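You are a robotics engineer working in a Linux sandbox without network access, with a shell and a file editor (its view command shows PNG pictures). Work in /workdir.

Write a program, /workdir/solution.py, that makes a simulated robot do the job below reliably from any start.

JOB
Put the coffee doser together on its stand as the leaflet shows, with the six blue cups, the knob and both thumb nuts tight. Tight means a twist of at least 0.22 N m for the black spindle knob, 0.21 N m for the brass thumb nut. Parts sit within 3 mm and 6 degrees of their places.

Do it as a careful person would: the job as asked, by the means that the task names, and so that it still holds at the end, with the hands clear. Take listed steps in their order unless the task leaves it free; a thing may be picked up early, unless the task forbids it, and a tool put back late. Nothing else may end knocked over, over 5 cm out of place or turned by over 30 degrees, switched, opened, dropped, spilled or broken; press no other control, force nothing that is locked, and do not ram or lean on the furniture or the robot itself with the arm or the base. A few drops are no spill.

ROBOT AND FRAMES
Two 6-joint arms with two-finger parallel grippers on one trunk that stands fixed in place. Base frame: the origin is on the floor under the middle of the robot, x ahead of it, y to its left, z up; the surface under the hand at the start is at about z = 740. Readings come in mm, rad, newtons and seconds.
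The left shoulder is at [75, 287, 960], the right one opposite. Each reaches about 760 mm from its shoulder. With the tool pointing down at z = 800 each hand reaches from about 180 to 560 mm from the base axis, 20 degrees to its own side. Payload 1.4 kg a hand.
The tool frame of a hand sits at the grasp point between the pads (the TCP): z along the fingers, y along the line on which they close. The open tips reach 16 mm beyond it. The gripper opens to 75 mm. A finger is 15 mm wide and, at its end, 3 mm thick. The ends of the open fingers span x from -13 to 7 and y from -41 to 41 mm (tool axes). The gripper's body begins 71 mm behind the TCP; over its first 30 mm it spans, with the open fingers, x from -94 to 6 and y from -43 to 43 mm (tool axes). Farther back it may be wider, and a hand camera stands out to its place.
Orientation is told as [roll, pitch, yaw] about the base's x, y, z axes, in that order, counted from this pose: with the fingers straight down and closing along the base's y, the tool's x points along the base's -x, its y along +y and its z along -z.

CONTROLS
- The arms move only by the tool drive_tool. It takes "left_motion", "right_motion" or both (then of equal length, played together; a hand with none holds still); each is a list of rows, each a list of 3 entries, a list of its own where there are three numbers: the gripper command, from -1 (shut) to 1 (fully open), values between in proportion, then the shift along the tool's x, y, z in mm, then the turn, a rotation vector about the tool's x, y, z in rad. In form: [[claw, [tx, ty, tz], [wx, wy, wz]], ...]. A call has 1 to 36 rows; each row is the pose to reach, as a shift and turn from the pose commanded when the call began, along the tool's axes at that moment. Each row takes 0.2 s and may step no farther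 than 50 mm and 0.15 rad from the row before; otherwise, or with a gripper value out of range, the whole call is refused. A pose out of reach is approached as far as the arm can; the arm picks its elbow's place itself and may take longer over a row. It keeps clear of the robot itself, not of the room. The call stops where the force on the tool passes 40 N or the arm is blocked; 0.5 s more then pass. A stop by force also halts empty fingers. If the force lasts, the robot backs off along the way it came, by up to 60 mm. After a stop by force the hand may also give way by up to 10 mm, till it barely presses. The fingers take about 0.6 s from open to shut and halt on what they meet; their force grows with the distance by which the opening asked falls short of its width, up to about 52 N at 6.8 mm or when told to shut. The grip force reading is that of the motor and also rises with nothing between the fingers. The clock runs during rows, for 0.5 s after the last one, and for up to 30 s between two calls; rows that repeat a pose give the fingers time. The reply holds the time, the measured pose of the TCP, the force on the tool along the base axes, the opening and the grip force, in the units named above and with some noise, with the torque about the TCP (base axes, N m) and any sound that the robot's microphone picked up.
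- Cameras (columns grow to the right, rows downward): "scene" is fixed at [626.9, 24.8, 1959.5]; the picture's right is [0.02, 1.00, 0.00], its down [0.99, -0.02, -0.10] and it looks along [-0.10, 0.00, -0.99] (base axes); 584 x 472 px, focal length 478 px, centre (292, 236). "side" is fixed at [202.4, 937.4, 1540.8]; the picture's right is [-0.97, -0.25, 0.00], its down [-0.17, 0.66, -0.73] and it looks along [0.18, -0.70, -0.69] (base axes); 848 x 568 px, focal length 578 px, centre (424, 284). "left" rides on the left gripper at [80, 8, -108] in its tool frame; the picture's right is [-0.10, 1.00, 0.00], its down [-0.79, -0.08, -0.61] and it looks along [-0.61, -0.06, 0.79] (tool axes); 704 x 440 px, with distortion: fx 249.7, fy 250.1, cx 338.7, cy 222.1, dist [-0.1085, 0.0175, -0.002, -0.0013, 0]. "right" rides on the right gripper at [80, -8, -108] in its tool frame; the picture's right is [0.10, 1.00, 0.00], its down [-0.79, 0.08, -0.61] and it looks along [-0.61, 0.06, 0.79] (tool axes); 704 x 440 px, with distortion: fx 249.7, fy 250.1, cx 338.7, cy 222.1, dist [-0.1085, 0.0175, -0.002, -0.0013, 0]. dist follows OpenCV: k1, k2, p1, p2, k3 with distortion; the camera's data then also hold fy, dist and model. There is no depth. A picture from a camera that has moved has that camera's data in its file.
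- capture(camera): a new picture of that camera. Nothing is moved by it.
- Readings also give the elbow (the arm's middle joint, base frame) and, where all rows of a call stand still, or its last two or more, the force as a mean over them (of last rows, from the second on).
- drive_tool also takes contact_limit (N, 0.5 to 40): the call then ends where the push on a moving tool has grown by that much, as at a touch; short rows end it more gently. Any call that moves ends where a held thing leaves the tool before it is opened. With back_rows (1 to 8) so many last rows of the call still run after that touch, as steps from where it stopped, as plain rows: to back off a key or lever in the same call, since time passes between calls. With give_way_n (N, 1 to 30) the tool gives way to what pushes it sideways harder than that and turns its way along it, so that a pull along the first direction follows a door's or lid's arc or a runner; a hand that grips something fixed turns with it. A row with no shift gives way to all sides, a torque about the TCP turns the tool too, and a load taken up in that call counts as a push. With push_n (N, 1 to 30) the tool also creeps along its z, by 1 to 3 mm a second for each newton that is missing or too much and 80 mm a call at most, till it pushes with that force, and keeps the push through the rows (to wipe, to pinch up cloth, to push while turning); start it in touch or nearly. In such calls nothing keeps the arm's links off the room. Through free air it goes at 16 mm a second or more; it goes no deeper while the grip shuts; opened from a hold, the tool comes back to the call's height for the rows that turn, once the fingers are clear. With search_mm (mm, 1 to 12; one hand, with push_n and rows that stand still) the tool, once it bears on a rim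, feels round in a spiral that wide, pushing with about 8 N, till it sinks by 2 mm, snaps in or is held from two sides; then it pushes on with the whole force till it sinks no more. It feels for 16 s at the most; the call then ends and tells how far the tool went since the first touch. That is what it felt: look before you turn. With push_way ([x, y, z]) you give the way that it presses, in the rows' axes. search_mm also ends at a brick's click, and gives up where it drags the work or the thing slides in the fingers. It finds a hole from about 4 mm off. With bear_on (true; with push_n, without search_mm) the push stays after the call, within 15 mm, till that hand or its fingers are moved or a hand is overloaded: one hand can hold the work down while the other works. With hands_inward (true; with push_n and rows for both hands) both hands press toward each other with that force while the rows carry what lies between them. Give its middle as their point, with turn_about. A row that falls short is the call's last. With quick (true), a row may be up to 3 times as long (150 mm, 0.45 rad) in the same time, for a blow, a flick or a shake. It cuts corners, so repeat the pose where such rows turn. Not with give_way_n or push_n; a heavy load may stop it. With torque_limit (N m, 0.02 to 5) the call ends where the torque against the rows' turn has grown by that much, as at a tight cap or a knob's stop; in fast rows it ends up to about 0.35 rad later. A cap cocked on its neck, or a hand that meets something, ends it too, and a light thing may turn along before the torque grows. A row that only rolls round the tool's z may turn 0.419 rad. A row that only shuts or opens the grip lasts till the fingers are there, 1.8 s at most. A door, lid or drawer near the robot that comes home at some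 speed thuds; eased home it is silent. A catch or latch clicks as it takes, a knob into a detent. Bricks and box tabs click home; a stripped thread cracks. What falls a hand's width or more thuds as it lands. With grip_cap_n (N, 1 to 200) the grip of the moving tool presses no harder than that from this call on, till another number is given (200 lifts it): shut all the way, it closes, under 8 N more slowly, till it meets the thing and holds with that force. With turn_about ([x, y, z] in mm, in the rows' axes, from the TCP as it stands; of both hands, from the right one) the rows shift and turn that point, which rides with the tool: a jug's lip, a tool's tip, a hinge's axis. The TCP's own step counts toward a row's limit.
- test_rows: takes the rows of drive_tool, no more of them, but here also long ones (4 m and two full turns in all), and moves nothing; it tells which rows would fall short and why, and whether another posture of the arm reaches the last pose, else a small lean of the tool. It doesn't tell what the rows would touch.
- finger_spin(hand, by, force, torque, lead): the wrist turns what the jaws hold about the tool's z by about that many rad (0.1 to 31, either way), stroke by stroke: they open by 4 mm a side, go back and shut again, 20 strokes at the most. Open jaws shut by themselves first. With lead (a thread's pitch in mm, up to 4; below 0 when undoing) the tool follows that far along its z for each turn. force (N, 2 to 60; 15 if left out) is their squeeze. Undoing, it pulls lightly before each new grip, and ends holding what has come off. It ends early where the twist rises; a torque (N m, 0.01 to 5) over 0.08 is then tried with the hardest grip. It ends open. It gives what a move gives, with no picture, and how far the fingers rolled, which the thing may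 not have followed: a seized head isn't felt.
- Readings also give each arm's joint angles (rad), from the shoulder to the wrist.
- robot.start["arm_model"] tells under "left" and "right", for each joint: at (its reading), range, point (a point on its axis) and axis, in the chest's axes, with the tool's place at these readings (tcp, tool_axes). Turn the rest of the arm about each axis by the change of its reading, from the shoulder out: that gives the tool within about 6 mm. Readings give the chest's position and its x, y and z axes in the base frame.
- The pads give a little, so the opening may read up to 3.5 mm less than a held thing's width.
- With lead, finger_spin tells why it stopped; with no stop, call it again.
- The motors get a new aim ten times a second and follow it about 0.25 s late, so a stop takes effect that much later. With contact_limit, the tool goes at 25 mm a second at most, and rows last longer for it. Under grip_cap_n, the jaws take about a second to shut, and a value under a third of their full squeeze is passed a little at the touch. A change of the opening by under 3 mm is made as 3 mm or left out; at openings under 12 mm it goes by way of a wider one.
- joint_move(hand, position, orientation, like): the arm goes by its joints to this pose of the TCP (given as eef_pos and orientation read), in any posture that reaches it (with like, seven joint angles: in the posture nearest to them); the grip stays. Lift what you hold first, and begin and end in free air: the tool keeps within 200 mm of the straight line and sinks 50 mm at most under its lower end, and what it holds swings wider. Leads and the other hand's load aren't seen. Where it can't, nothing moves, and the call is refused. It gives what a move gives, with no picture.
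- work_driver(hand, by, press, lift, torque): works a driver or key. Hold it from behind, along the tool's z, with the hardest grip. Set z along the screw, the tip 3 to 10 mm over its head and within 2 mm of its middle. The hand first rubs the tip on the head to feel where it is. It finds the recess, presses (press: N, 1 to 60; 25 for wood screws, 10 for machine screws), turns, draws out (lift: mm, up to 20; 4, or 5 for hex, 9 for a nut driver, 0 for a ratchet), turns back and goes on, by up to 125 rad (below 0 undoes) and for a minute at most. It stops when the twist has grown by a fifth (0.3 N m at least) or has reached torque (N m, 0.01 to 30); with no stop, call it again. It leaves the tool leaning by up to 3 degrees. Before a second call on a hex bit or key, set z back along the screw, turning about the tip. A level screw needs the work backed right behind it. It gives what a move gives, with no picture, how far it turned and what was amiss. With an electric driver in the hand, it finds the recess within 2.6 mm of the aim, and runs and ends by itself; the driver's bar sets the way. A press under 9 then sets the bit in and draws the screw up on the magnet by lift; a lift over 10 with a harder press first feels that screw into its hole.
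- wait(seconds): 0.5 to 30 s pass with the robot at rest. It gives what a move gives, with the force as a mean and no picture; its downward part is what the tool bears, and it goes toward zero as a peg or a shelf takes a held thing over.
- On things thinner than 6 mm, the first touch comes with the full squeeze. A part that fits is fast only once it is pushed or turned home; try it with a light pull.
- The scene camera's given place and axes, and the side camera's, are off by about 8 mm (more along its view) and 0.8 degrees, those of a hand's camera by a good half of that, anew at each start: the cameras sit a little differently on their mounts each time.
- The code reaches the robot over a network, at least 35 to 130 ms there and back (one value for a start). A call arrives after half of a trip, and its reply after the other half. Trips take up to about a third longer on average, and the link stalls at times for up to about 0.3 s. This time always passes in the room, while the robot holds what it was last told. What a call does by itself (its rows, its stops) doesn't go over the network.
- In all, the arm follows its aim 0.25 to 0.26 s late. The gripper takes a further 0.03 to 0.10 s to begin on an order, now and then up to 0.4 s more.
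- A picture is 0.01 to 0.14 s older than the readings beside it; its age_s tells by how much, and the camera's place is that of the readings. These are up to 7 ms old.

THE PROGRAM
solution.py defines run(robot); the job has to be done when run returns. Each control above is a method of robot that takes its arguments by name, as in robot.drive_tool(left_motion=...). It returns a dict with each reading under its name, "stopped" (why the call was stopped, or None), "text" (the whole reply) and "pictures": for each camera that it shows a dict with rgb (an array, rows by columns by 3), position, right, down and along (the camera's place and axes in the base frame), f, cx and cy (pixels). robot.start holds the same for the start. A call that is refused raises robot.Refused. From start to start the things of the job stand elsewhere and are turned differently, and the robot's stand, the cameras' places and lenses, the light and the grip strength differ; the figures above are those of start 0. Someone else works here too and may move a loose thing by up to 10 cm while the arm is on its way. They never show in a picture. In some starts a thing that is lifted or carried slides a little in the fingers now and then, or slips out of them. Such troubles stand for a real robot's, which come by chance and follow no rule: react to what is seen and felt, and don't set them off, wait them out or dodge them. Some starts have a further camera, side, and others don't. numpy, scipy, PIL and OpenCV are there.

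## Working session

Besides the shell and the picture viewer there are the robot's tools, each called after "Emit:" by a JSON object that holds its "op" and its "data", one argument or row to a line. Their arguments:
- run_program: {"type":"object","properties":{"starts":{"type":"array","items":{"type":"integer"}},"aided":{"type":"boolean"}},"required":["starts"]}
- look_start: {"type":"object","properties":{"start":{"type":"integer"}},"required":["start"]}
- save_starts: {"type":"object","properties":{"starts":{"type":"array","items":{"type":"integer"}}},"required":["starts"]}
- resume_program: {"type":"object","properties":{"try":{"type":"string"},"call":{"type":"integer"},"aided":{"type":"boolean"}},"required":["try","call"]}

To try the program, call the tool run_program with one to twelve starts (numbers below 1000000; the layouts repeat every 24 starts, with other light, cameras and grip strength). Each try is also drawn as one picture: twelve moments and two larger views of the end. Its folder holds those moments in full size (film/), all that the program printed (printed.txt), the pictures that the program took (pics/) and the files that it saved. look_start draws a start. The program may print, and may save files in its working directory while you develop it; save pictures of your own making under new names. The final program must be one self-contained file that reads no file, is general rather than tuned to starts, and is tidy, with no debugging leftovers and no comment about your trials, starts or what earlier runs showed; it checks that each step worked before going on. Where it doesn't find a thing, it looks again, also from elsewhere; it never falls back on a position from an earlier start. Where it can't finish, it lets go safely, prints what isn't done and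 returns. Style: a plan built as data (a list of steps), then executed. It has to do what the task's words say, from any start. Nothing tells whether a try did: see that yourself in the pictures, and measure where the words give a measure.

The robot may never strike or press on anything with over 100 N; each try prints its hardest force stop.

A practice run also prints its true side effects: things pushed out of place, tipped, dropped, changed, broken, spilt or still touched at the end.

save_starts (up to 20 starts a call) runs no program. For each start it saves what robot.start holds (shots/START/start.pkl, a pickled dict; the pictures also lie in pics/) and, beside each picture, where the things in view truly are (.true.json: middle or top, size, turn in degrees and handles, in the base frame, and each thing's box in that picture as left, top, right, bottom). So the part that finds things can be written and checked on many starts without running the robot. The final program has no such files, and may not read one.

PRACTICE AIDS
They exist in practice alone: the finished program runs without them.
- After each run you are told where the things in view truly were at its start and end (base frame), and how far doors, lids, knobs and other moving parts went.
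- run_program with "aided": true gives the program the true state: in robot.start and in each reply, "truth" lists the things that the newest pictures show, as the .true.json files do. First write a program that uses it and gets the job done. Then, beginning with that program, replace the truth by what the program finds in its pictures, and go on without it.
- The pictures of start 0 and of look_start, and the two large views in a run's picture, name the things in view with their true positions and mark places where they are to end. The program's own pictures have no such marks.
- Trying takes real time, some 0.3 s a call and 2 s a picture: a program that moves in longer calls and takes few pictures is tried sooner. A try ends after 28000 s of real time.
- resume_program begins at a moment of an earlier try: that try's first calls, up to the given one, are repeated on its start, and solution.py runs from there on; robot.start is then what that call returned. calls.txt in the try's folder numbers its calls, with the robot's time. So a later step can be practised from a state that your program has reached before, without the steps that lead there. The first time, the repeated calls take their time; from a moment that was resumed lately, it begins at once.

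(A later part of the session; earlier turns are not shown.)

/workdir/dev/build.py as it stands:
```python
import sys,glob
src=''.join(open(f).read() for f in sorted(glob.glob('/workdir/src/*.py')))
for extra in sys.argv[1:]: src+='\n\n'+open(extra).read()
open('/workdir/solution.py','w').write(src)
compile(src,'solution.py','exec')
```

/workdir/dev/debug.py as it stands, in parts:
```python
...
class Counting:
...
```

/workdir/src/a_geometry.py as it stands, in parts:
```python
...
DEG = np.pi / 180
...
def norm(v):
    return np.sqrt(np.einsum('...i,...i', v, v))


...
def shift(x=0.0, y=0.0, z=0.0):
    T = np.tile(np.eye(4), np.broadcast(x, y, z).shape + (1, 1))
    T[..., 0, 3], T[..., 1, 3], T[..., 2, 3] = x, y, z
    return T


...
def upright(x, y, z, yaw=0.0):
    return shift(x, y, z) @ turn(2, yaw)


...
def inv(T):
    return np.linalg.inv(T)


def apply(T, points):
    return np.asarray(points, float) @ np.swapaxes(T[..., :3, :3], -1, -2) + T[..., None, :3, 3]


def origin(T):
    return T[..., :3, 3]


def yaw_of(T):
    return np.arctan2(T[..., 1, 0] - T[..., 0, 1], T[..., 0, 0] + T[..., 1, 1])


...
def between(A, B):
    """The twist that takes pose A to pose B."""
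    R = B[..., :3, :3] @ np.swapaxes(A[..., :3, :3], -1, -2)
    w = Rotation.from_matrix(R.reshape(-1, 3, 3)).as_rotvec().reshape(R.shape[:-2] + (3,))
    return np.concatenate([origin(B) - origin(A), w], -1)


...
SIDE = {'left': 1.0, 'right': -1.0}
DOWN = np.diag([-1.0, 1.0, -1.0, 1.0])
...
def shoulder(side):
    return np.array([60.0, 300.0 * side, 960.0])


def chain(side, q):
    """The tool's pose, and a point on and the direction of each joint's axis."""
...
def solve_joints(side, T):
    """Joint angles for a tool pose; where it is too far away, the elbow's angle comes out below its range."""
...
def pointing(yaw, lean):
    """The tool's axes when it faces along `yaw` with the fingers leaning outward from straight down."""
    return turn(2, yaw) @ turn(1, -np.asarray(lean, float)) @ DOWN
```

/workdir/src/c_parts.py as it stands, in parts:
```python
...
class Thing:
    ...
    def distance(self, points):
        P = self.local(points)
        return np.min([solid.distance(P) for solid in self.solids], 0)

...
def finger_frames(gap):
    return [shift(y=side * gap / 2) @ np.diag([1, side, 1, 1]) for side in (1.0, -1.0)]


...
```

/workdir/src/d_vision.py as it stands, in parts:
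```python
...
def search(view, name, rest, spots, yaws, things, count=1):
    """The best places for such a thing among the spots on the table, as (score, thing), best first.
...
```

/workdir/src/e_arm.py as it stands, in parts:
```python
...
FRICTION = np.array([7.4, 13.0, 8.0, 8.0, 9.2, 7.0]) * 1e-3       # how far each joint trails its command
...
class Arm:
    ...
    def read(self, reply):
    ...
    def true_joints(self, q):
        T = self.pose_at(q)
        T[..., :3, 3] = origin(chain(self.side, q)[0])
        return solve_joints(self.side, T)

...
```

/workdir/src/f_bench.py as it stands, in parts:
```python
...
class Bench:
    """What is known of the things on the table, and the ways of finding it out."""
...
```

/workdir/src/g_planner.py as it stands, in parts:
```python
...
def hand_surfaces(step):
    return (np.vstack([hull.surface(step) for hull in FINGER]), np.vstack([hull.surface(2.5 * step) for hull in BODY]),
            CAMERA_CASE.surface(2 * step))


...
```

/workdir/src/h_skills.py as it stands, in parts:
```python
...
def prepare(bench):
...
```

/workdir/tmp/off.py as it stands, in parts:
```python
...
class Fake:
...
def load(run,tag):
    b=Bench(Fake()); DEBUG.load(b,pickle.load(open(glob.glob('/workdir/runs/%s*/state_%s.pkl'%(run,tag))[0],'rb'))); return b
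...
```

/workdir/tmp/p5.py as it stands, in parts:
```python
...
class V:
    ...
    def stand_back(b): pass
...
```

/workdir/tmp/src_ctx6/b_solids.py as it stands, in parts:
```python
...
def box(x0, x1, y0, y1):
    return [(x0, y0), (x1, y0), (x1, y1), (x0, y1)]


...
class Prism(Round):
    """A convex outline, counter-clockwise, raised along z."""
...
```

```bash
cd /workdir; cat > tmp/q2.py <<'E'
exec(open('/workdir/tmp/off.py').read())
import re,collections
from scipy.optimize import least_squares
D=pickle.load(open('runs/034_start19/tests.pkl','rb'))
b=Bench(Fake()); S=[];F=[]
fin,body,case=hand_surfaces(3.0)
for d in D:
    arm=b.arms[0 if d['side']>0 else 1]
    m=re.search(r'short: row (\d+).*\(row \d+: ([^;]*); short by ([\d.]+) mm and ([\d.]+)',d['text'])
    k=int(m.group(1))-1 if m else None
    if m and ('body' not in m.group(2) or k==0): continue
    T=d['goals'][-1] if k is None else shift(x=float(m.group(3)))@d['goals'][k]
    q=solve_joints(arm.side,T); _,J,_=chain(arm.side,q)
    P=[apply(T,p) for p in (np.vstack([apply(f,fin) for f in finger_frames(75)]),body,apply(arm.mount,case))]
    own=min(norm((p-shoulder(arm.side))[:,:2]).min() for p in P)
    (F if k is None else S).append((P,T,own,arm.side,q))
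def gaps(p,s):
    x1,z0,z1,y1=p; pr=Prism(z0,z1,box(-200,x1,-y1,y1)); return [pr.distance(P).min() for P in s[0]]
far=[s for s in S if s[2]>110]
r=least_squares(lambda p:[min(gaps(p,s)) for s in far],[162,830,860,445],loss='cauchy',f_scale=3); print(r.x)
np.set_printoptions(precision=0,linewidth=200,suppress=True,threshold=10**6)
R=np.array([[s[3],*origin(s[1]),yaw_of(s[1]@DOWN)/DEG,np.degrees(np.arccos(-s[1][2,2])),*gaps(r.x,s),s[2],*s[4]/DEG] for s in S])
g=R[:,6:9].min(1); print(np.percentile(g[R[:,9]>110],[0,5,25,50,75,90,95,100])); print(R[np.argsort(-g)][:45:1])
print(sorted(round(min(gaps(r.x,s))) for s in F)[:20], sorted(round(s[2]) for s in F)[:20])
E
python3 tmp/q2.py
```

```text
[164.4  791.98 859.79 437.51]
[ -6.  -3.  -1.   0.   2.   5.  11. 100.]
[[  -1.  240. -355.  991.  -22.   44.  134.  174.  142.   28.  -13.  -52.  139.   49.   96.    6.]
 [  -1.  139. -329.  982.    7.    0.  107.  188.  223.   34.  -11.  -33.  127.   86.   90.  -18.]
 [   1.  218.  349.  979.   49.   54.  110.  151.  105.   51.   21.  -51.  143.   63.  139.   58.]
 [  -1.  183. -188.  976.   66.   53.  103.  149.  103.   35.   10.  -59.  146.   56.   48.  -41.]
 [   1.  122.  242.  976.  -71.    1.  101.  182.  215.   35.   52.  -34.  129.   84.   90.  -19.]
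 [   1.  107.   36.  975.   25.   14.  100.  178.  193.  203.   79.   -0.  104.   79.  103.  105.]
 [   1.  230.  371.  965.   50.   49.  100.  142.  103.   61.    2.  -50.  145.   50.  127.   40.]
 [   1.  169.  304.  974.  -66.    9.   99.  178.  201.   48.    6.  -36.  130.   82.   82.  -59.]
 [  -1.  125. -363.  966.  -60.   20.   91.  166.  171.   19.  -41.  -51.  136.   77.   96.   18.]
 [  -1.  120. -466.  959.  -96.   42.   90.  143.  113.   56.  -52.  -49.  144.   52.  118.   36.]
 [   1.  265.  210.  920.  -20.   36.   99.  117.   89.   68.   25.  -34.  147.   32.   93.    5.]
 [  -1.  146. -369.  964.   39.    1.   89.  170.  204.   52.  -20.  -33.  132.   81.   89.  -59.]
 [  -1.  279. -251.  961.   21.   53.  133.  142.   89.   68.    5.  -53.  152.   29.   77.  -10.]
 [   1.  269.  206.  957.  -12.   53.  128.  137.   86.   69.   34.  -50.  151.   28.  107.   14.]
 [   1.  207.  183.  956.  -57.   49.   84.  134.   95.   57.   21.  -55.  149.   44.   64.  -26.]
 [   1.  133.  222.  958.    7.   20.   82.  157.  162.   42.   54.  -44.  136.   78.  108.   60.]
 [   1.  159.  306.  956.  -39.    7.   81.  161.  187.   58.    5.  -37.  134.   77.   86.  -34.]
 [   1.  256.  338.  897.   18.   20.   81.  108.  101.   58.  -10.  -24.  142.   42.   93.    8.]
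 [  -1.  164. -342.  955. -102.    6.   80.  152.  205.   55.  -48.  -30.  133.   80.   85.   54.]
 [   1.  169.  273.  954.   57.    4.   80.  155.  201.   58.   -8.  -29.  133.   79.   87.   49.]
 [  -1.  114.   61.  953.   22.   22.   78.  152.  154.  294.   84.   15.   93.   62.  109.   60.]
 [  -1.  175. -188.  953.   32.   23.   77.  151.  151.   19.   46.  -38.  136.   59.   96.   14.]
 [  -1.  233. -399.  938.  -44.   32.   77.  131.  117.   49.  -25.  -37.  141.   45.  100.   17.]
 [   1.  141.  412.  951.  -65.   12.   76.  137.  212.   63.  -21.  -34.  138.   78.  102.  -85.]
 [   1.  176.  264.  950.  -86.   24.   75.  147.  145.   56.    4.  -38.  136.   78.   66.  -81.]
 [   1.  132.  357.  945.    6.    6.   70.  150.  177.   45.  -31.  -38.  137.   76.   87.  -25.]
 [  -1.  230. -424.  931.  -47.   32.   68.  123.  109.   57.  -33.  -34.  142.   41.   97.   12.]
 [   1.  121.  364.  943.   78.    3.   68.  149.  179.   28.  -55.  -37.  137.   76.   91.   23.]
 [   1.  118.  424.  943.   67.   11.   68.  146.  165.   10.  -65.  -32.  135.   66.   90.    2.]
 [   1.  152.  242.  942.  -88.    1.   67.  146.  185.   63.   48.  -30.  135.   75.   91.  -39.]
 [   1.  163.  377.  941.  107.   34.   66.  131.  117.   63.  -12.  -34.  138.   79.  123.   97.]
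 [   1.  105.  -45.  940.  -22.   15.   65.  142.  155.  283.   82.   15.   95.   62.  103.   60.]
 [   1.  266.  217.  898.  -22.   37.   84.   96.   64.   64.   22.  -36.  153.   26.   90.   -0.]
 [   1.  209.  238.  921.    6.   27.   62.  116.  109.   55.   31.  -40.  145.   53.  106.   33.]
 [  -1.  227. -444.  925.  -46.   35.   62.  115.   96.   65.  -39.  -35.  145.   35.   94.    6.]
 [  -1.  151. -195.  935.   -4.   48.   62.  114.   76.   59.   91.  -35.  144.   77.  138.   97.]
 [   1.  262.  226.  881.   -9.   31.   80.   88.   60.   62.   23.  -29.  152.   27.   97.   12.]
 [   1.  228.  290.  904.   12.   10.   60.  113.  128.   44.    2.  -21.  138.   53.   92.   13.]
 [   1.  196.  314.  928.    4.    4.   59.  134.  163.   22.   -6.  -24.  135.   65.   90.   -2.]
 [   1.  194.  275.  930.  -59.   40.   56.  116.   90.   59.  -21.  -42.  145.   69.   51.  -78.]
 [   1.  191.  194.  951.  -64.   62.   79.  115.   55.   36.   -5.  -62.  155.   53.   34.  -52.]
 [   1.  126.  -69.  935.   -4.   58.   63.  103.   49.  306.   98.   24.   95.   67.  148.   97.]
 [  -1.  238. -355.  889.  -41.   21.   49.   90.   91.   61.  -14.  -27.  146.   42.   99.   25.]
 [  -1.  117.  234.  922.   88.   48.   49.  101.   64.  377.   83.   29.   91.   12.   87.   -3.]
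 [   1.  201.  281.  918.   46.   43.   46.  101.   71.   64.   42.  -37.  147.   68.  133.   87.]]
[-5, 3, 5, 6, 6, 7, 11, 11, 12, 13, 13, 15, 16, 17, 17, 17, 17, 18, 20, 22] [6, 7, 16, 16, 20, 24, 35, 36, 39, 41, 43, 43, 47, 56, 57, 63, 67, 69, 70, 70]
```

```bash
cd /workdir; for d in runs/028_start*; do echo "== $d $(grep -c 'out of reach' $d/log.txt) oor; $(grep -c stuck $d/log.txt) stuck"; grep -E "^   end" $d/log.txt | python3 -c "
import sys,re
for l in sys.stdin:
    v=[float(x) for x in re.search(r'\[(.*?)\]',l).group(1).split()]
    if max(abs(v[0]),abs(v[1]))>1.2 or abs(v[2])>1.6 or max(abs(v[3]),abs(v[4]))>20 or 'True' not in l: print('  ',l[:70].strip(), l.strip()[-45:])
"; done; grep -h -E "^   \[[0-9]+ " runs/028_start*/log.txt | sed -E 's/[0-9.]+//g' | sort | uniq -c | sort -rn | cut -c1-200
```

```text
== runs/028_start194 0 oor; 12 stuck
   end [ 0.2 -0.3  2.4  2.3  1.2 -0.1] True [([518.0, 105.0, 875.0], 1 0.1] True [([518.0, 105.0, 875.0], 170.0, 0)]
== runs/028_start195 0 oor; 10 stuck
   end [ 0.4 -0.   2.6 -1.7  4.1  0. ] True [([468.0, 155.0, 875.0], - . ] True [([468.0, 155.0, 875.0], -164.0, 0)]
   end [ 0.2  1.3  1.3 14.2  5.9 -3.2] True [([520.0, 156.0, 849.0], - 3.2] True [([520.0, 156.0, 849.0], -90.0, 0)]
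== runs/028_start196 0 oor; 2 stuck
   end [ 0.1  0.2  2.5  0.1 -0.3  0. ] True [([518.0, 205.0, 875.0], - 0. ] True [([518.0, 205.0, 875.0], -76.0, 0)]
== runs/028_start197 0 oor; 22 stuck
   end [ 0.3 -0.3  2.4  3.   0.6 -0.1] True [([518.0, 5.0, 875.0], -14 -0.1] True [([518.0, 5.0, 875.0], -142.0, 0)]
== runs/028_start198 0 oor; 8 stuck
   end [-0.1 -0.1  2.8  0.9  2.3 -0. ] True [([468.0, 5.0, 875.0], 113  -0. ] True [([468.0, 5.0, 875.0], 113.0, 0)]
== runs/028_start201 0 oor; 5 stuck
   end [ 0.4 -0.2  2.3  1.9  1.1 -0. ] True [([468.0, 105.0, 875.0], - . ] True [([468.0, 105.0, 875.0], -138.0, 0)]
== runs/028_start202 0 oor; 11 stuck
   end [ 0.3  0.   2.6 -1.5 -0.2 -0. ] True [([518.0, 5.0, 875.0], 21. 2 -0. ] True [([518.0, 5.0, 875.0], 21.0, 0)]
== runs/028_start204 0 oor; 32 stuck
   end [ 0.4  0.2  3.2  0.2  4.2 -0.1] True [([568.0, 5.0, 875.0], 77. 2 -0.1] True [([568.0, 5.0, 875.0], 77.0, 0)]
== runs/028_start206 0 oor; 12 stuck
   end [ 0.1 -0.   2.4 -0.6 -1.1 -0. ] True [([518.0, 155.0, 875.0], 8 -0. ] True [([518.0, 155.0, 875.0], 89.0, 0)]
== runs/028_start211 4 oor; 27 stuck
   end [ 0.3  0.3  2.4 -0.9 -0.7  0. ] True [([418.0, 105.0, 875.0], - . ] True [([418.0, 105.0, 875.0], -169.0, 0)]
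== runs/028_start212 1 oor; 14 stuck
   end [ 0.3 -0.1  2.8  2.1  3.1 -0. ] True [([518.0, 105.0, 875.0], 6 -0. ] True [([518.0, 105.0, 875.0], 69.0, 0)]
== runs/028_start214 0 oor; 14 stuck
   end [ 0.1  0.   2.6  1.6 -0.4 -0. ] True [([568.0, 155.0, 875.0], - . ] True [([568.0, 155.0, 875.0], -140.0, 0)]
     34    [ drive_tool] stopped in row  (left hand): the torque grew by the amount asked; the commanded pose is now the measured one
      4    [ drive_tool] stopped in row  (right hand): the torque grew by the amount asked; the commanded pose is now the measured one
      3    [ drive_tool] right hand out of reach, approached as far as the arm can: row  (row : the arm would meet the robot's body; short by  mm and  rad)
      1    [ drive_tool] left hand out of reach, approached as far as the arm can: row  (row : the arm would meet the robot's body; short by  mm and  rad)
      1    [ drive_tool] left hand out of reach, approached as far as the arm can: row  (row : the arm can't take that pose from this posture; short by  mm and  rad)
```

```bash
cd /workdir; for d in runs/028_start*; do echo "== $d"; python3 - $d <<'E'
import sys,re
cur=[];out=[]
for l in open(sys.argv[1]+'/log.txt'):
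    if l.startswith('** stroke'): head=l[10:].strip()[:40]; cur=[]; n=0; hs=[]
    if l.startswith('   stroke'): n+=1
    if l.startswith('   twist'): p=l.split(); cur.append('%s/%s'%(p[1].replace('0.','.'),p[2].replace('0.','.')))
    if l.startswith('   height'): hs.append(re.search(r'\[(.*?)\]',l).group(1).split()[2])
    if l.startswith('   tight'): print(' ',head,'n',n,'h',hs[-2:],len(cur),' '.join(cur[-6:]))
E
done
```

```text
== runs/028_start194
  left cost 5.6 lean 23 [ 40. -90.] t 703. n 17 h ['-0.6', '-0.4'] 9 .32/.36 .32/.29 .4/.40 .41/.39 .51/.44 .53/.52
  left cost 7.2 lean 30 [ 50. -70.] t 1088 n 19 h ['-0.8', '-0.4'] 9 .29/.23 .29/.25 .37/.40 .36/.38 .47/.44 .47/.50
  left cost 9.2 lean 44 [ 20. -80.] t 1429 n 22 h ['0.4', '0.1'] 16 .31/.23 .38/.23 .46/.29 .43/.33 .54/.40 .52/.43
== runs/028_start195
  left cost 5.4 lean 16 [ 50. -80.] t 645. n 17 h ['-0.1', '-0.2'] 17 .31/.37 .31/.41 .33/.55 .39/.49 .48/.52 .65/.63
  left cost 7.1 lean 23 [ 60. -70.] t 1047 n 17 h ['-0.3', '-0.4'] 11 .29/.22 .35/.32 .38/.36 .42/.35 .48/.42 .64/.45
  left cost 7.3 lean 30 [ 40. -90.] t 1403 n 17 h ['-0.2', '0.'] 18 .14/.11 .19/.16 .34/.27 .41/.34 .46/.45 .48/.49
== runs/028_start196
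  left cost 5.5 lean 23 [ 50. -80.] t 607. n 17 h ['0.', '0.'] 3 .33/.29 .72/.59 .98/.93
  left cost 7.2 lean 30 [ 60. -60.] t 970. n 19 h ['-0.7', '-0.5'] 16 .22/.19 .3/.23 .34/.35 .41/.40 .5/.45 .52/.49
  left cost 8.2 lean 44 [ 40. -80.] t 1331 n 19 h ['-0.2', '-0.2'] 10 .2/.27 .25/.38 .33/.37 .32/.40 .42/.43 .44/.45
== runs/028_start197
  right cost 7.0 lean 40 [ 90. -20.] t 810 n 20 h ['0.', '-0.'] 13 .38/.34 .4/.31 .46/.38 .51/.37 .57/.47 .67/.48
  left cost 8.1 lean 40 [ 40. -80.] t 1256 n 19 h ['-0.4', '-0.1'] 13 .29/.33 .28/.35 .32/.32 .37/.35 .41/.43 .57/.40
  right cost 8.2 lean 40 [ 80. -40.] t 167 n 19 h ['-0.4', '-0.3'] 19 .22/.03 .29/.18 .38/.24 .46/.32 .56/.40 .53/.44
== runs/028_start198
  left cost 5.7 lean 23 [  30. -100.] t 69 n 17 h ['-0.3', '0.1'] 17 .32/.29 .3/.30 .41/.38 .44/.35 .51/.44 .52/.45
  left cost 6.9 lean 23 [ 40. -90.] t 1126 n 17 h ['-0.1', '-0.1'] 15 .21/.12 .24/.20 .35/.30 .49/.39 .6/.41 .6/.47
  right cost 6.8 lean 23 [ 90. -40.] t 150 n 17 h ['-0.5', '-0.3'] 9 .33/.37 .29/.38 .37/.47 .4/.48 .45/.53 .49/.57
== runs/028_start201
  left cost 5.4 lean 23 [ 40. -90.] t 809. n 17 h ['0.', '-0.3'] 7 .24/.26 .24/.33 .27/.28 .36/.35 .44/.50 .41/.42
  left cost 6.6 lean 23 [ 50. -80.] t 1192 n 17 h ['-0.4', '-0.2'] 17 .19/.06 .22/.17 .31/.24 .37/.35 .45/.42 .47/.47
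  left cost 7.7 lean 40 [ 30. -90.] t 1539 n 19 h ['-0.2', '0.'] 24 .33/.22 .37/.30 .48/.37 .42/.38 .44/.31 .35/.30
== runs/028_start202
  left cost 6.8 lean 35 [ 20. -90.] t 675. n 21 h ['-0.3', '-0.1'] 18 .35/.35 .36/.39 .4/.46 .47/.38 .54/.48 .53/.53
  left cost 8.0 lean 40 [ 40. -80.] t 1167 n 19 h ['-0.7', '0.'] 22 .22/.27 .17/.19 .16/.15 .21/.19 .37/.29 .44/.40
== runs/028_start204
  left cost 8.2 lean 47 [ 20. -80.] t 721. n 22 h ['0.1', '0.1'] 19 .28/.30 .36/.35 .34/.34 .47/.39 .52/.45 .51/.41
  left cost 9.5 lean 50 [ 30. -70.] t 1250 n 22 h ['-0.9', '-0.3'] 24 .28/.16 .14/.10 .25/.15 .39/.24 .41/.30 .46/.33
  right cost 9.5 lean 50 [ 70. -30.] t 169 n 22 h ['-0.5', '-0.4'] 24 .48/.32 .41/.31 .36/.26 .27/.21 .22/.20 .21/.17
== runs/028_start206
  left cost 5.5 lean 23 [ 50. -80.] t 745. n 17 h ['0.', '-0.5'] 7 .24/.32 .3/.36 .28/.36 .34/.40 .43/.51 .8/.77
  left cost 7.1 lean 30 [ 60. -70.] t 1128 n 17 h ['-0.3', '-0.'] 24 .5/.42 .49/.40 .39/.35 .45/.36 .37/.28 .33/.23
  left cost 8.5 lean 44 [ 30. -80.] t 1511 n 20 h ['-0.3', '-0.4'] 24 .2/.06 .23/.14 .35/.21 .43/.35 .5/.35 .39/.32
== runs/028_start211
  left cost 5.4 lean 16 [  30. -100.] t 12 n 17 h ['0.', '-0.3'] 16 .27/.24 .31/.29 .33/.31 .4/.39 .47/.41 .49/.49
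  left cost 6.9 lean 16 [ 50. -80.] t 1614 n 17 h ['-0.1', '-0.3'] 14 .25/.26 .24/.24 .3/.28 .37/.36 .43/.45 .52/.46
  left cost 6.8 lean 23 [  30. -100.] t 19 n 17 h ['0.2', '0.2'] 8 .31/.26 .29/.25 .35/.32 .4/.38 .42/.44 .56/.49
== runs/028_start212
  left cost 5.7 lean 23 [ 40. -90.] t 744. n 17 h ['-0.2', '-0.1'] 10 .32/.28 .41/.33 .39/.35 .45/.40 .53/.45 .62/.49
  left cost 7.2 lean 30 [ 50. -70.] t 1144 n 19 h ['-0.2', '0.1'] 11 .24/.37 .34/.40 .42/.38 .4/.42 .47/.47 .47/.53
  left cost 9.4 lean 47 [ 20. -80.] t 1561 n 22 h ['-0.2', '-0.4'] 16 .34/.25 .4/.33 .42/.34 .5/.35 .58/.44 .61/.43
== runs/028_start214
  left cost 6.6 lean 40 [ 50. -80.] t 793. n 17 h ['-0.', '0.'] 3 .42/.37 .75/.64 .86/.67
  left cost 8.6 lean 44 [ 50. -60.] t 1174 n 22 h ['-0.4', '-0.'] 57 .54/.35 .55/.41 .53/.36 .47/.32 .43/.31 .37/.26
  left cost 10.4 lean 53 [ 20. -70.] t 157 n 25 h ['-0.7', '-0.7'] 24 .43/.30 .38/.25 .38/.20 .3/.20 .26/.18 .17/.10
```

```bash
cd /workdir; sed -n 418,462p runs/028_start212/log.txt | cut -c1-200; echo; grep -n -B2 -A1 "out of reach" runs/028_start212/log.txt | cut -c1-220
```

```text
   tight [([570.0, 202.0, 862.0], -78.0, 0)]
== state s17 call 545 t 1466.4
** pick nut [275.7 157.  740. ] right cost 1.9 lean 40 yaw 70 -> 30 [-2.2 -6.1 17.9] to [572.4   1.1 861. ] tilt 0 t 1466
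   look#550 r d [ 0.9 -0.3  0.9] [-1.7  0.6 -0.5] sta0.79 pla0.76 dis0.61 rot0.74 bri0.78 cup0.79 cup0.76 nut0.74 spa0.85
   look#552 r d [-0.4 -0.1  0. ] [-3.  -2.2  1.1] sta0.78 pla0.73 rot0.76 cup0.82 nut0.67
   settle [ 0.3  0.9 -0.6  2.1  4.6 -1.8]
   gap 26.6 59.9
   look#554 r d [-0.1 -0.3  0.2] [ 0.9  2.5 -1.2] sta0.78 pla0.76 rot0.77 cup0.86 nut0.66
   hold [-0.3 -1.1  0.2 -3.1 -3.9 -0.5]
   look#557 r d [-0.5 -0.2  0.5] [ 1.1  1.  -2.3] sta0.67 pla0.68 dis0.73 rot0.72 bri0.75 cup0.78 cup0.79 cup0.72 kno0.69 nut0.68 nut0.71 spa0.85 cup0.75
   look#559 r d [ 0.   0.3 -0.4] [ 0.6 -0.5 -0.1] sta0.65 pla0.71 dis0.70 rot0.75 bri0.76 cup0.81 cup0.79 cup0.70 kno0.64 nut0.63 nut0.72 spa0.86 cup0.76
   slid [-0.2 -0.7  0.1  4.2 -6.6 -0. ]
   at 0 [ 0.2  0.2  5.2 -0.4 -3.1  4.1] [0. 0.] [0.1, 0.5, 0.9] 26.6
   at 0 [ 0.3  0.7  1.6  5.9 -3.6 -4.3] [0. 0.] [1.1, 0.1, 3.4] 26.4
   look#565 r d [-0.7  0.4 -0.5] [-0.3  0.7  0.8] sta0.71 pla0.67 dis0.74 rot0.71 bri0.75 cup0.78 cup0.83 cup0.71 kno0.70 nut0.69 nut0.73 spa0.85 cup0.75
   end [ 0.1 -0.3  1.2  2.8 -2.9  0. ] True [([570.0, 202.0, 862.0], -78.0, 0)]
== state s18 call 565 t 1509.4
** stroke left cost 9.5 lean 47 [ 20. -80.] t 1509.4
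   look#570 l d [-0.3  0.4  0. ] [ 1.9 -1.8 -0.9] sta0.69 pla0.84 dis0.74 rot0.82 bri0.74 cup0.78 cup0.70 kno0.60 nut0.69 nut0.71 spa0.86 cup0.76
   look#572 l d [-0.1 -0.5 -0.3] [-1.4 -1.4 -0.7] sta0.71 pla0.75 dis0.67 rot0.71 bri0.78 cup0.78 cup0.80 cup0.67 kno0.71 nut0.69 nut0.71 spa0.86 cup0.72
   settle [ -7.2   4.5 -23.5  28.3  31.5  -9.8]
   stroke yaw -80 gap 0.0 [-6.1, 0.7, 1.3] [-0.02, -0.05, 0.05] [ 12.6  -6.2  10.8 -25.3 -55.4  -0. ]
Trouble: the fingers have missed the nut
   [577 drive_tool] left hand out of reach, approached as far as the arm can: row 1 (row 1: the arm can't take that pose from this posture; short by 0.0 mm and 0.07 rad)
** stroke left cost 9.4 lean 47 [ 20. -80.] t 1561.7
   look#587 l d [ 0.1  0.2 -0.2] [0.8 0.3 1.2] sta0.70 pla0.82 dis0.74 rot0.80 bri0.74 cup0.78 cup0.67 kno0.62 nut0.71 nut0.70 spa0.85 cup0.71
   look#589 l d [-0.6 -0.1 -0.1] [-1.8 -0.1 -2.3] sta0.70 pla0.76 dis0.68 rot0.72 bri0.78 cup0.79 cup0.79 cup0.66 kno0.68 nut0.66 nut0.75 spa0.83 cup0.74
   settle [  0.6   0.7   1.3 -13.6   5.9   1. ]
   stroke yaw -80 gap 26.2 [-8.6, 2.9, 0.1] [-0.16, -0.14, 0.07] [-0.  -0.9 -1.8  3.8 -6.4  0. ]
   stroke yaw -80 gap 26.6 [-7.6, 2.3, -0.2] [-0.06, -0.21, 0.05] [-0.5  2.1 -0.7 14.8  1.   0. ]
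   stroke yaw -80 gap 26.6 [-11.5, 2.4, 0.5] [-0.09, -0.08, 0.08] [-0.6 -0.5 -0.6  5.8  2.   0. ]
   stroke yaw -79 gap 26.2 [-5.8, 0.2, 0.2] [0.02, 0.02, 0.07] [ 0.4  0.3 -0.  -0.2 -2.2 -0. ]
   look#599 l d [0.4 0.6 0.2] [ 1.2 -3.  -1.2] sta0.73 pla0.77 dis0.66 rot0.73 bri0.78 cup0.75 cup0.78 cup0.67 kno0.70 nut0.65 nut0.68 spa0.85 cup0.69
   height 6.0 seen [0. 0. 6.] [-0.3 -0.5  1.1  2.7 -2.9  0. ]
   stroke yaw -80 gap 26.4 [-6.5, 0.4, -0.1] [-0.02, 0.06, 0.11] [ 0.5  0.3  0.1  1.8 -2.3  0. ]
   stroke yaw -80 gap 26.9 [-7.2, 1.2, 0.0] [-0.16, -0.17, 0.05] [ 0.2 -0.5 -0.1 -5.4  1.3 -0. ]
   stroke yaw -80 gap 26.2 [-6.7, 2.3, 0.8] [-0.22, -0.09, 0.11] [ 0.4 -1.1 -0.6 -4.6  3.2 -0. ]
   stroke yaw -80 gap 26.4 [-6.6, 0.9, -0.3] [-0.05, -0.09, 0.07] [ 0.4  1.3 -0.9  1.2  2.8  0. ]
   look#608 l d [ 0.  0. -0.] [ 0.1 -0.   0.3] sta0.73 pla0.79 dis0.67 rot0.74 bri0.75 cup0.79 cup0.79 cup0.69 kno0.70 nut0.67 nut0.69 spa0.85 cup0.73
   height 4.6 seen [ 0.  -0.   4.5] [ 0.2  0.1 -0.5 -2.9 -1.1 -0. ]
   stroke yaw -80 gap 26.9 [-6.9, 1.1, 0.4] [0.18, 0.14, 0.08] [ 0.2 -0.6 -1.1 -4.4  2.1 -0. ]
   stroke yaw -80 gap 26.4 [-7.0, 1.4, 0.5] [-0.16, -0.07, 0.08] [ 0.5  0.  -0.9  2.5  0.6  0. ]
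   stroke yaw -79 gap 26.4 [-5.9, 1.0, 0.2] [0.01, 0.09, 0.03] [ 0.7 -0.3 -1.6 -0.5  1.1 -0. ]
   stroke yaw -79 gap 26.9 [-7.1, 1.5, -0.3] [0.04, 0.0, 0.11] [ 0.6  0.2 -0.8 -2.2  2.3 -0. ]
   look#617 l d [-0.2  0.2 -0.1] [-0.7  0.8 -1. ] sta0.71 pla0.77 dis0.67 rot0.74 bri0.75 cup0.80 cup0.79 cup0.68 kno0.72 nut0.69 nut0.70 spa0.84 cup0.74

439-   stroke yaw -80 gap 0.0 [-6.1, 0.7, 1.3] [-0.02, -0.05, 0.05] [ 12.6  -6.2  10.8 -25.3 -55.4  -0. ]
440-Trouble: the fingers have missed the nut
441:   [577 drive_tool] left hand out of reach, approached as far as the arm can: row 1 (row 1: the arm can't take that pose from this posture; short by 0.0 mm and 0.07 rad)
442-** stroke left cost 9.4 lean 47 [ 20. -80.] t 1561.7
```

```bash
cd /workdir; grep -n "pick lid\|pick hopper" runs/028_start204/log.txt | cut -c1-200; awk 'NR>=545 && NR<=640' runs/028_start204/log.txt | grep -v "look#" | cut -c1-170
```

```text
550:** pick hopper [ 612.3 -308.3  746. ] right cost 1.9 lean 50 yaw 0 -> 39 [-5.7 39.  81.2] to [609.8 -18.4 842. ] tilt 0 t 2028
565:** pick lid [ 658.1 -461.4  740. ] right cost 2.3 lean 53 yaw -10 -> 29 [-5.8  1.  27.9] to [609.8 -18.4 919. ] tilt 0 t 2058
615:** pick lid [ 533.3 -489.4  740. ] right cost 2.3 lean 53 yaw -19 -> 29 [-5.8  1.  27.9] to [609.8 -18.4 919. ] tilt 0 t 2249
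   twist 0.21 0.17 yaw -58.5 [ 13.4  10.6 -22.2  45.7  29.3  32.7] [ 2.5 -2.5  7.9 -5.5  2.6  1.2] 26.3
   height 0.0 seen [ 0.1 -0.1 -0.4] [  2.4   0.4  -2.6   0.7 -19.8   0. ]
   tight [([620.0, 102.0, 862.0], -129.0, 0)]
== state s19 call 702 t 2028.1
** pick hopper [ 612.3 -308.3  746. ] right cost 1.9 lean 50 yaw 0 -> 39 [-5.7 39.  81.2] to [609.8 -18.4 842. ] tilt 0 t 2028
   settle [ 0.3  0.6  1.4 -0.4 -3.1  1.4]
   gap 5.0 54.0
   hold [ 3.  -1.7 -1.  13.3 29.4 -1.6]
   slid [-0.  -0.2  0.1 -9.3  3.5  0. ]
   at 0 [ 0.  -0.2  6.9  0.9 -6.1  0.2] [0. 0.] [0.8, 0.9, 0.7] 5.0
   at 0 [-0.1  0.   0.9  0.6 -6.6  0.4] [0. 0.] [1.3, 1.2, 1.1] 4.7
   end [-0.2 -0.4 -1.4 -4.8 10.1 -0. ] True [([620.0, 5.0, 849.0], 90.0, 0), ([621.0, 5.0, 883.0], -56.0, 0), ([678.0, -437.0, 755.0], 135.0, 0)]
== state s20 call 721 t 2058.2
** pick lid [ 658.1 -461.4  740. ] right cost 2.3 lean 53 yaw -10 -> 29 [-5.8  1.  27.9] to [609.8 -18.4 919. ] tilt 0 t 2058
   settle [-0.3 -0.1  1.7 -1.3 -9.  -1.5]
   gap 22.7 54.2
   hold [-0.4 -0.1 -1.8  3.1 15.3 -0.8]
   slid [ 0.2  0.  -0.  -1.  -1.9  0. ]
   stuck 0 [ -0.3   0.   18.5   7.  -13.6   0.5] [0. 0.] [1.2, 0.2, 1.1] 22.7
   stuck 1 [  1.2   0.6  29.1   9.9 -18.6  -1.2] [ 0.1 -0. ] [1.1, 1.7, -0.3] 22.7
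   stuck 2 [ 0.3  0.3 21.6  6.7 -8.1 -0.8] [ 0.1 -0. ] [5.5, 3.3, 0.5] 22.7
   stuck 3 [  0.9   2.   33.4  12.7 -18.    0.4] [0.5 1.1] [3.2, 2.1, 0.8] 22.7
   at 4 [-1.1 -2.3 32.7  1.9 -6.4  1.7] [-1.9 -1.5] [4.6, 3.1, -0.1] 22.7
   stuck 5 [-3.  -1.2 25.4  1.  -4.   1.5] [-1.9 -1.5] [5.2, 3.7, 0.0] 22.7
   stuck 6 [ -0.5  -1.   33.5   3.9 -18.6  -4.1] [-0.9  0.9] [3.4, 1.8, 0.6] 22.7
   stuck 7 [  0.1  -3.1  48.    7.9 -17.2  -7.5] [-0.6 -1.3] [3.2, 2.1, 0.4] 22.7
   stuck 8 [ -1.   -1.4  40.8   1.6 -12.2   2.8] [-0.6 -1.3] [4.8, 2.5, 0.6] 22.7
   at 9 [-4.4 -0.4 32.7  0.1  1.6  1.3] [-2.9 -0.8] [4.1, 1.4, 0.1] 22.7
   stuck 10 [  3.1  -2.2  53.2  12.8 -26.5  -4.4] [ 2.8 -1.1] [3.3, 1.7, 0.0] 22.7
   stuck 11 [  0.5  -0.7  50.2   6.8 -10.8   7.5] [ 2.8 -1.1] [5.1, 1.9, 1.2] 22.7
   stuck 12 [-1.1 -5.1 45.9 -0.4 -4.3 -5.6] [-1.5 -2.9] [6.6, 2.6, 0.6] 22.7
   stuck 13 [  2.    1.6  58.9   2.9 -13.1  -1.4] [3.7 2.4] [4.2, 2.6, 1.0] 22.7
   at 14 [ 3.4 -0.2 46.4  2.1 -6.6 -2.9] [3.7 2.4] [4.0, 1.1, 0.2] 22.7
   stuck 15 [  0.1  -2.8  58.1   5.  -12.8  -0.8] [ 0.9 -1.5] [4.3, 2.5, 1.2] 22.7
   stuck 16 [  1.8   4.4  77.5   7.8 -21.9   1.3] [2.6 3.8] [3.0, 1.9, 1.2] 22.7
   stuck 17 [  0.3   3.2  67.7   2.1 -12.3   0.4] [2.6 3.8] [6.5, 2.5, 1.9] 22.7
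Trouble: the lid does not go in
   slid [ 0.  -0.  -0.   0.3  0.8 -0. ]
   down [ 12.3  -3.6   5.8  -6.5 -26.2   6.1]
   find holder [(2.19, [611.1, -310.4, 740.0])]
** pick lid [ 533.3 -489.4  740. ] right cost 2.3 lean 53 yaw -19 -> 29 [-5.8  1.  27.9] to [609.8 -18.4 919. ] tilt 0 t 2249
   settle [-0.5  0.4 -0.8  0.1  6.8  1.5]
   gap 22.3 54.0
   hold [ 0.4 -0.3  0.8  2.7 -0.9 -0.1]
   slid [ 0.3  0.  -0.  -0.7 -3.2  0. ]
   at 0 [ 0.6 -0.9 -0.7 -1.2 -1.9 -3.1] [0. 0.] [2.7, 2.3, 1.9] 22.3
   end [ 0.2 -0.6 -0.4 -1.3 -0.1 -0. ] True [([621.0, 5.0, 934.0], 174.0, 0)]
== state s21 call 823 t 2281.6
END t 2300.6 calls 831 cpu 179.00697777599999
```

```bash
cd /workdir; cat > tmp/q3.py <<'E'
exec(open('/workdir/tmp/off.py').read())
np.set_printoptions(precision=0,linewidth=200,suppress=True)
run,lo,hi=sys.argv[1],int(sys.argv[2]),int(sys.argv[3])
D=pickle.load(open(glob.glob('runs/%s*/drives.pkl'%run)[0],'rb'))
for d in D:
    if lo<=d['n']<=hi:
        s=SIDE[d['hand']]; T=chain(s,d['path'][-1])[0]; A=chain(s,d['q'])[0]
        print(d['n'],d['hand'][0],len(d['path']),'W' if d['wrench'] is not None else ' ',origin(A),'res',between(T,A)*[1,1,1,1e3,1e3,1e3],'lag',(d['aim']-d['q']-FRICTION*d['drag'])*1e3,'bias',d['bias']*1e3,'q3 %.2f'%d['q'][2])
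E
python3 tmp/q3.py 028_start212 530 590; echo; python3 tmp/q3.py 028_start204 692 745;
```

```text
531 l 1 W [568. 197. 880.] res [ 2.  1.  2.  2.  2. 25.] lag [  1. -15.  32. -34.  -6. -29.] bias [ -1.   3. -11.   3.   2.  -4.] q3 1.02
532 l 1 W [568. 198. 880.] res [ 1.  1.  3.  6. -1. 27.] lag [ -1. -12.  25. -30. -13. -31.] bias [ -1.   3. -11.   3.   2.  -4.] q3 1.06
533 l 1 W [568. 198. 880.] res [ 2.  1.  3. -1. -6. 28.] lag [  1.  -4.  11. -16.  -8. -31.] bias [ -1.   3. -11.   3.   2.  -4.] q3 1.10
534 l 1 W [568. 198. 880.] res [ 2.  2.  3. -1. -4. 33.] lag [  1.  -6.  15. -23.  -9. -36.] bias [ -1.   3. -11.   3.   2.  -4.] q3 1.13
535 l 1 W [568. 198. 880.] res [ 2.  1.  2. -3. -6. 37.] lag [  1.  -6.  14. -21. -10. -40.] bias [ -1.   3. -11.   3.   2.  -4.] q3 1.15
536 l 1 W [568. 198. 880.] res [ 2.  1.  2. -3. -6. 44.] lag [  0.  -8.  17. -24. -14. -48.] bias [ -1.   3. -11.   3.   2.  -4.] q3 1.18
537 l 1 W [568. 199. 881.] res [ 2.  1.  3. -5. -5. 48.] lag [  1.  -7.  17. -26. -14. -51.] bias [ -1.   3. -11.   3.   2.  -4.] q3 1.20
538 l 1 W [568. 199. 881.] res [ 2.  1.  2. -8. -3. 45.] lag [  2.  -7.  17. -25. -10. -49.] bias [ -1.   3. -11.   3.   2.  -4.] q3 1.22
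539 l 1 W [568. 199. 881.] res [ 2.  1.  2. -8. -1. 50.] lag [  2. -11.  24. -32. -12. -53.] bias [ -1.   3. -11.   3.   2.  -4.] q3 1.24
540 l 1 W [568. 199. 881.] res [ 2.  1.  3. -8. -6. 55.] lag [  0.  -7.  16. -23. -17. -58.] bias [ -1.   3. -11.   3.   2.  -4.] q3 1.27
541 l 1 W [568. 199. 881.] res [ 2.  1.  2. -9. -6. 61.] lag [ -0.  -8.  16. -24. -19. -64.] bias [ -1.   3. -11.   3.   2.  -4.] q3 1.29
542 l 1 W [568. 200. 881.] res [-0.  0. -0.  0.  1.  5.] lag [ -0.   3. -11.   1.  -1.  -8.] bias [ -1.   3. -11.   3.   2.  -4.] q3 1.29
545 l 6   [571. 200. 925.] res [2. 0. 1. 0. 5. 2.] lag [  1. -10.  14. -14.   2.  -4.] bias [ -1.   3. -11.   3.   2.  -4.] q3 1.12
547 l 24   [  77.  573. 1038.] res [-7. -6.  1.  2.  3. 16.] lag [ 22.  26. -23.  -6.   1.   4.] bias [-1.  3. -5. -2.  2. -4.] q3 1.64
549 r 32   [273. 161. 803.] res [-2. -1.  0. -0.  4. 11.] lag [-2.  4. -7. -1.  7.  2.] bias [-1. -1. -1.  0. -3. -4.] q3 1.75
551 r 8   [274. 163. 761.] res [-0. -1. -1.  1. -2.  1.] lag [-2.  1. -9.  7. -1. -1.] bias [-1.  0. -3. -0. -0. -2.] q3 1.77
555 r 6   [273. 160. 803.] res [-1. -2. -3. -6.  2. -0.] lag [ -3.  -6. -12.   3.  -2.  -3.] bias [-1.  0. -5.  2. -0. -2.] q3 1.76
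556 r 20   [566.   5. 909.] res [-0. -1.  6.  0. -8. -1.] lag [ -1.  10. -14.  -1.  -4.  -0.] bias [-1. -1. -6.  3. -0. -2.] q3 0.96
558 r 6   [566.   5. 889.] res [-1. -1.  1. -2.  6. -2.] lag [ 0.  1. -7. -9. -0. -2.] bias [-1.  3. -8.  2. -2. -1.] q3 1.01
560 r 4 W [566.   7. 883.] res [ 0.  0.  1. -0. -3.  4.] lag [ -2.   2. -10.  -1.  -0.   3.] bias [-1.  4. -7. -1. -2. -1.] q3 1.04
561 r 4 W [566.   7. 879.] res [ 0.  1.  3.  6. -4. -4.] lag [ -2.   6. -10.  -2.  -2.  -7.] bias [-1.  4. -7. -1. -2. -1.] q3 1.06
562 r 1   [566.   7. 879.] res [ 0.  0.  0.  1. -2. -0.] lag [ -1.   5. -11.   3.  -2.  -1.] bias [-1.  4. -7. -1. -2. -1.] q3 1.06
564 r 5   [567.   5. 912.] res [ 0. -1. -4. -1.  4. -2.] lag [  1.   1. -15.   6.  -0.  -1.] bias [-1.  4. -7. -1. -2. -1.] q3 0.95
567 r 29   [  90. -546. 1036.] res [ -1.  -2.   2. -13.   7.  -7.] lag [ -0.   3.  -0.   3. -12.  -6.] bias [-1.  3. -9.  1. -2. -1.] q3 1.67
569 l 29   [567.  -6. 931.] res [  6.  -6.   3. -12. -13.  12.] lag [  2. -42.  91. -47.  -6. -19.] bias [  5.   9. -11.  -3.   1.  -2.] q3 0.69
571 l 8   [565.  -6. 890.] res [ 4. -5.  2. -6. -3.  1.] lag [  2. -29.  61. -40.  -1. -12.] bias [ 4.  3. -5. -9. -1. -7.] q3 0.88
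576 l 19 W [581.   3. 901.] res [ 12.  -6.  12. -26. -55.   5.] lag [  3.   3.  28.  34.   5. -16.] bias [  4.  -3.   1. -15.  -1.  -7.] q3 0.96
578 l 7   [585.   2. 938.] res [  1.   1.  -6. -31. -77.   2.] lag [   6.   93. -238.  211.   -1.   -7.] bias [  4.  -3.   1. -15.  -1.  -7.] q3 1.04
581 l 31   [ 71. 581. 988.] res [-14.   2. -49. -16. -65.  11.] lag [  95.   10. -207.  170.   84.   52.] bias [ 4.  3. -5. -9. -1. -7.] q3 1.82
586 l 29   [563.  -9. 930.] res [  1.  -9.   2. -11. -21.  -7.] lag [-3. -6.  8. 10. -2. -5.] bias [ 10.   5. -11.  -3.   5.  -1.] q3 0.76
588 l 8   [560.  -3. 886.] res [-1. -3. -3.  4.  4. -8.] lag [ 1. -7.  2. -2.  4.  1.] bias [ 7.  2. -5.  1.  3. -2.] q3 0.93

692 r 1 W [616. -92. 874.] res [  2.   1.  -2.  -5. -22.  43.] lag [ 7. -7. -2. 25. 32. 41.] bias [ 2. -2.  8. -6.  3.  1.] q3 1.45
693 r 1 W [616. -92. 874.] res [  2.   1.  -1.  -5. -20.  43.] lag [ 8. -7. -0. 21. 33. 40.] bias [ 2. -2.  8. -6.  3.  1.] q3 1.45
694 r 1 W [616. -92. 874.] res [  2.   1.  -1.  -7. -18.  40.] lag [ 7. -7.  0. 20. 29. 40.] bias [ 2. -2.  8. -6.  3.  1.] q3 1.45
695 r 1 W [616. -92. 874.] res [  2.   1.  -1.  -6. -16.  34.] lag [ 6. -5. -1. 21. 25. 34.] bias [ 2. -2.  8. -6.  3.  1.] q3 1.45
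696 r 1 W [616. -92. 874.] res [  1.   1.  -1.  -4. -15.  29.] lag [ 6. -4. -5. 24. 22. 29.] bias [ 2. -2.  8. -6.  3.  1.] q3 1.45
697 r 1 W [615. -91. 874.] res [  1.   0.  -2.  -2. -16.  30.] lag [  7.  -1. -12.  31.  24.  29.] bias [ 2. -2.  8. -6.  3.  1.] q3 1.45
698 r 1 W [616. -91. 873.] res [  2.   0.  -2.  -0. -19.  25.] lag [  6.  -2. -14.  38.  20.  26.] bias [ 2. -2.  8. -6.  3.  1.] q3 1.45
699 r 1 W [616. -91. 874.] res [ 0.  0.  0.  0. -2.  2.] lag [ 3. -2.  6. -2.  5.  3.] bias [ 2. -2.  8. -6.  3.  1.] q3 1.45
702 r 6   [614. -91. 907.] res [-2. -0. -6. -4.  7.  2.] lag [ 2. -6. -8.  6.  2.  3.] bias [ 2. -2.  8. -6.  3.  1.] q3 1.39
704 r 9   [ 626. -242.  878.] res [ 2.  3.  2.  3. -7. 21.] lag [ 2. -7. 11.  2. 20. 13.] bias [ 2. -4.  3. -2.  3.  1.] q3 1.59
706 r 8   [ 624. -246.  831.] res [ 1.  0. -0. -2. -5. 10.] lag [ 3. -6.  2.  9. 14. 14.] bias [ 2. -5.  6. -1.  8.  5.] q3 1.66
711 r 6   [ 622. -247.  865.] res [-2. -0. -8. -2. 20. -0.] lag [  3. -22.   2.  -7.   8.   5.] bias [ 2. -5.  4.  2.  8.  5.] q3 1.60
712 r 18   [588.  35. 957.] res [-7.  1. -2. -6. 10. 19.] lag [ -3.   8. -36.   3.  17.  13.] bias [ 2. -9.  5.  0.  8.  5.] q3 0.85
714 r 4   [588.  32. 941.] res [ -7.  -1.  -4. -12.  19.   8.] lag [ -2.   6. -31.  -9.  13.  11.] bias [ 1. -3. -1.  1. 11.  7.] q3 0.90
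716 r 4 W [594.  33. 935.] res [-0. -0.  1.  1. -6.  0.] lag [  0.   3. -27.  10.   9.   9.] bias [ 1. -3. -7. -1. 12.  7.] q3 0.94
717 r 5 W [594.  33. 929.] res [-1. -0.  3.  1. -7.  0.] lag [ -0.   4. -20.   3.   9.   9.] bias [ 1. -3. -7. -1. 12.  7.] q3 0.96
718 r 1   [594.  33. 927.] res [ 1. -0. -2.  2. -4. -1.] lag [  1.  -1. -21.  16.  12.   7.] bias [ 1. -3. -7. -1. 12.  7.] q3 0.98
720 r 6   [594.  32. 963.] res [-1. -1. -6. -2.  0. -2.] lag [  0.   7. -51.  33.   9.   7.] bias [  1.  -3. -12.   4.  12.   7.] q3 0.84
723 r 25   [ 680. -440.  824.] res [  7.  -2.   7.  -4. -10.  -4.] lag [  0. -14.  24. -10.   8.   6.] bias [  1.  -3. -18.  10.  12.   7.] q3 1.29
725 r 8   [ 682. -439.  782.] res [  9.  -0.   9.   2. -18.   8.] lag [  0. -16.  35. -16.  20.   7.] bias [  1.  -6. -12.   4.  11.   7.] q3 1.29
730 r 6   [ 681. -441.  817.] res [ 7. -3.  2. -5. -8. -3.] lag [  1. -36.  34. -20.   9.   7.] bias [  1.  -9. -12.  -2.  13.   7.] q3 1.27
731 r 24   [614.   3. 985.] res [ -1.   0.   9.   7. -19.  -2.] lag [ -2.   7. -31.   8.   8.   7.] bias [  1. -15.  -6.  -7.  13.   7.] q3 0.94
733 r 6   [613.   5. 968.] res [-2.  1.  5.  9. -8.  7.] lag [ -2.   4. -31.   7.  18.   6.] bias [ -0.  -9. -12.  -2.  12.   7.] q3 1.00
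735 r 4 W [615.   3. 969.] res [ -0.  -0.   8.   7. -13.  -0.] lag [ -0.   3. -24.   4.  13.   7.] bias [ -0.  -9. -17.   2.  14.   7.] q3 0.99
737 r 3 W [615.   2. 977.] res [ -1.  -1.   5.   6. -11.  -0.] lag [  0.   9. -46.  18.  14.   7.] bias [ -0.  -9. -17.   2.  14.   7.] q3 0.96
738 r 4 W [616.   3. 980.] res [  0.   0.  10.  10. -20.  -1.] lag [ -1.   8. -31.  13.  12.   7.] bias [ -0.  -9. -17.   2.  14.   7.] q3 0.96
740 r 20 W [614.   2. 975.] res [-1. -1. -4. -8.  8.  1.] lag [  0.  -2. -21.   6.  13.  11.] bias [ -0.  -9. -17.   2.  14.   7.] q3 0.92
741 r 4 W [615.   4. 973.] res [-0.  1.  6. 10. -8.  1.] lag [ -0.  -2. -23.   5.  18.   4.] bias [ -0.  -9. -17.   2.  14.   7.] q3 0.97
743 r 3 W [616.   4. 984.] res [  1.  -1.   8.   8. -16.  -1.] lag [  1.   3. -28.   9.  14.   8.] bias [ -0.  -9. -17.   2.  14.   7.] q3 0.93
744 r 4 W [616.   5. 984.] res [  0.   0.   7.  10. -17.  -1.] lag [ -0.   4. -34.  18.  14.   6.] bias [ -0.  -9. -17.   2.  14.   7.] q3 0.93
```

```bash
cd /workdir; cat > tmp/t3.py <<'E'
import re
def run(robot):
    sys.stdout=open('log.txt','w',buffering=1)
    bench=Bench(Counting(robot)); prepare(bench); stand_back(bench)
    rng=np.random.default_rng(0); out=[]
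    for arm in bench.arms:
      for i in range(40):
        az=-arm.side*rng.uniform(-25,40)*DEG; z=rng.uniform(755,960); lean=rng.uniform(15,62)*DEG; yaw=rng.uniform(-50,50)*DEG
        rs=np.arange(500,800,1.0)
        goals=upright(*shoulder(arm.side)[:2],0,az)@shift(rs,0,z)@pointing(yaw,lean); q=solve_joints(arm.side,goals)
        k=np.argmax(q[:,2]<0.3); idx=np.arange(k-40,k+30,2)
        if idx[0]<0: continue
        T=chain(arm.side,arm.aim)[0]
        rows=[[0.0,t[:3].tolist(),t[3:].tolist()] for t in between(np.eye(4),inv(T)@goals[idx])]
        r=robot.test_rows(**{arm.hand+'_motion':rows})
        m=re.search(r'short: row (\d+).*\(row \d+: ([^;]*); short by ([\d.]+) mm and ([\d.]+)',r['text'])
        # my model: outward distance at which the true elbow is 0.30
        qq=q[:k]; tq=arm.true_joints(qq)[:,2]; kt=np.argmax(tq<0.3) if (tq<0.3).any() else None
        print(arm.hand[0],'az %.0f z %.0f lean %.0f yaw %.0f'%(az/DEG,z,lean/DEG,yaw/DEG),'read limit',rs[k],'model',None if kt is None else kt-k,'tq %.2f'%tq[-1],'robot',m and (idx[int(m.group(1))-1]-k,m.group(2)[:40],m.group(3),m.group(4)))
E
python3 dev/build.py dev/debug.py tmp/t3.py
```

```text
(no output)
```

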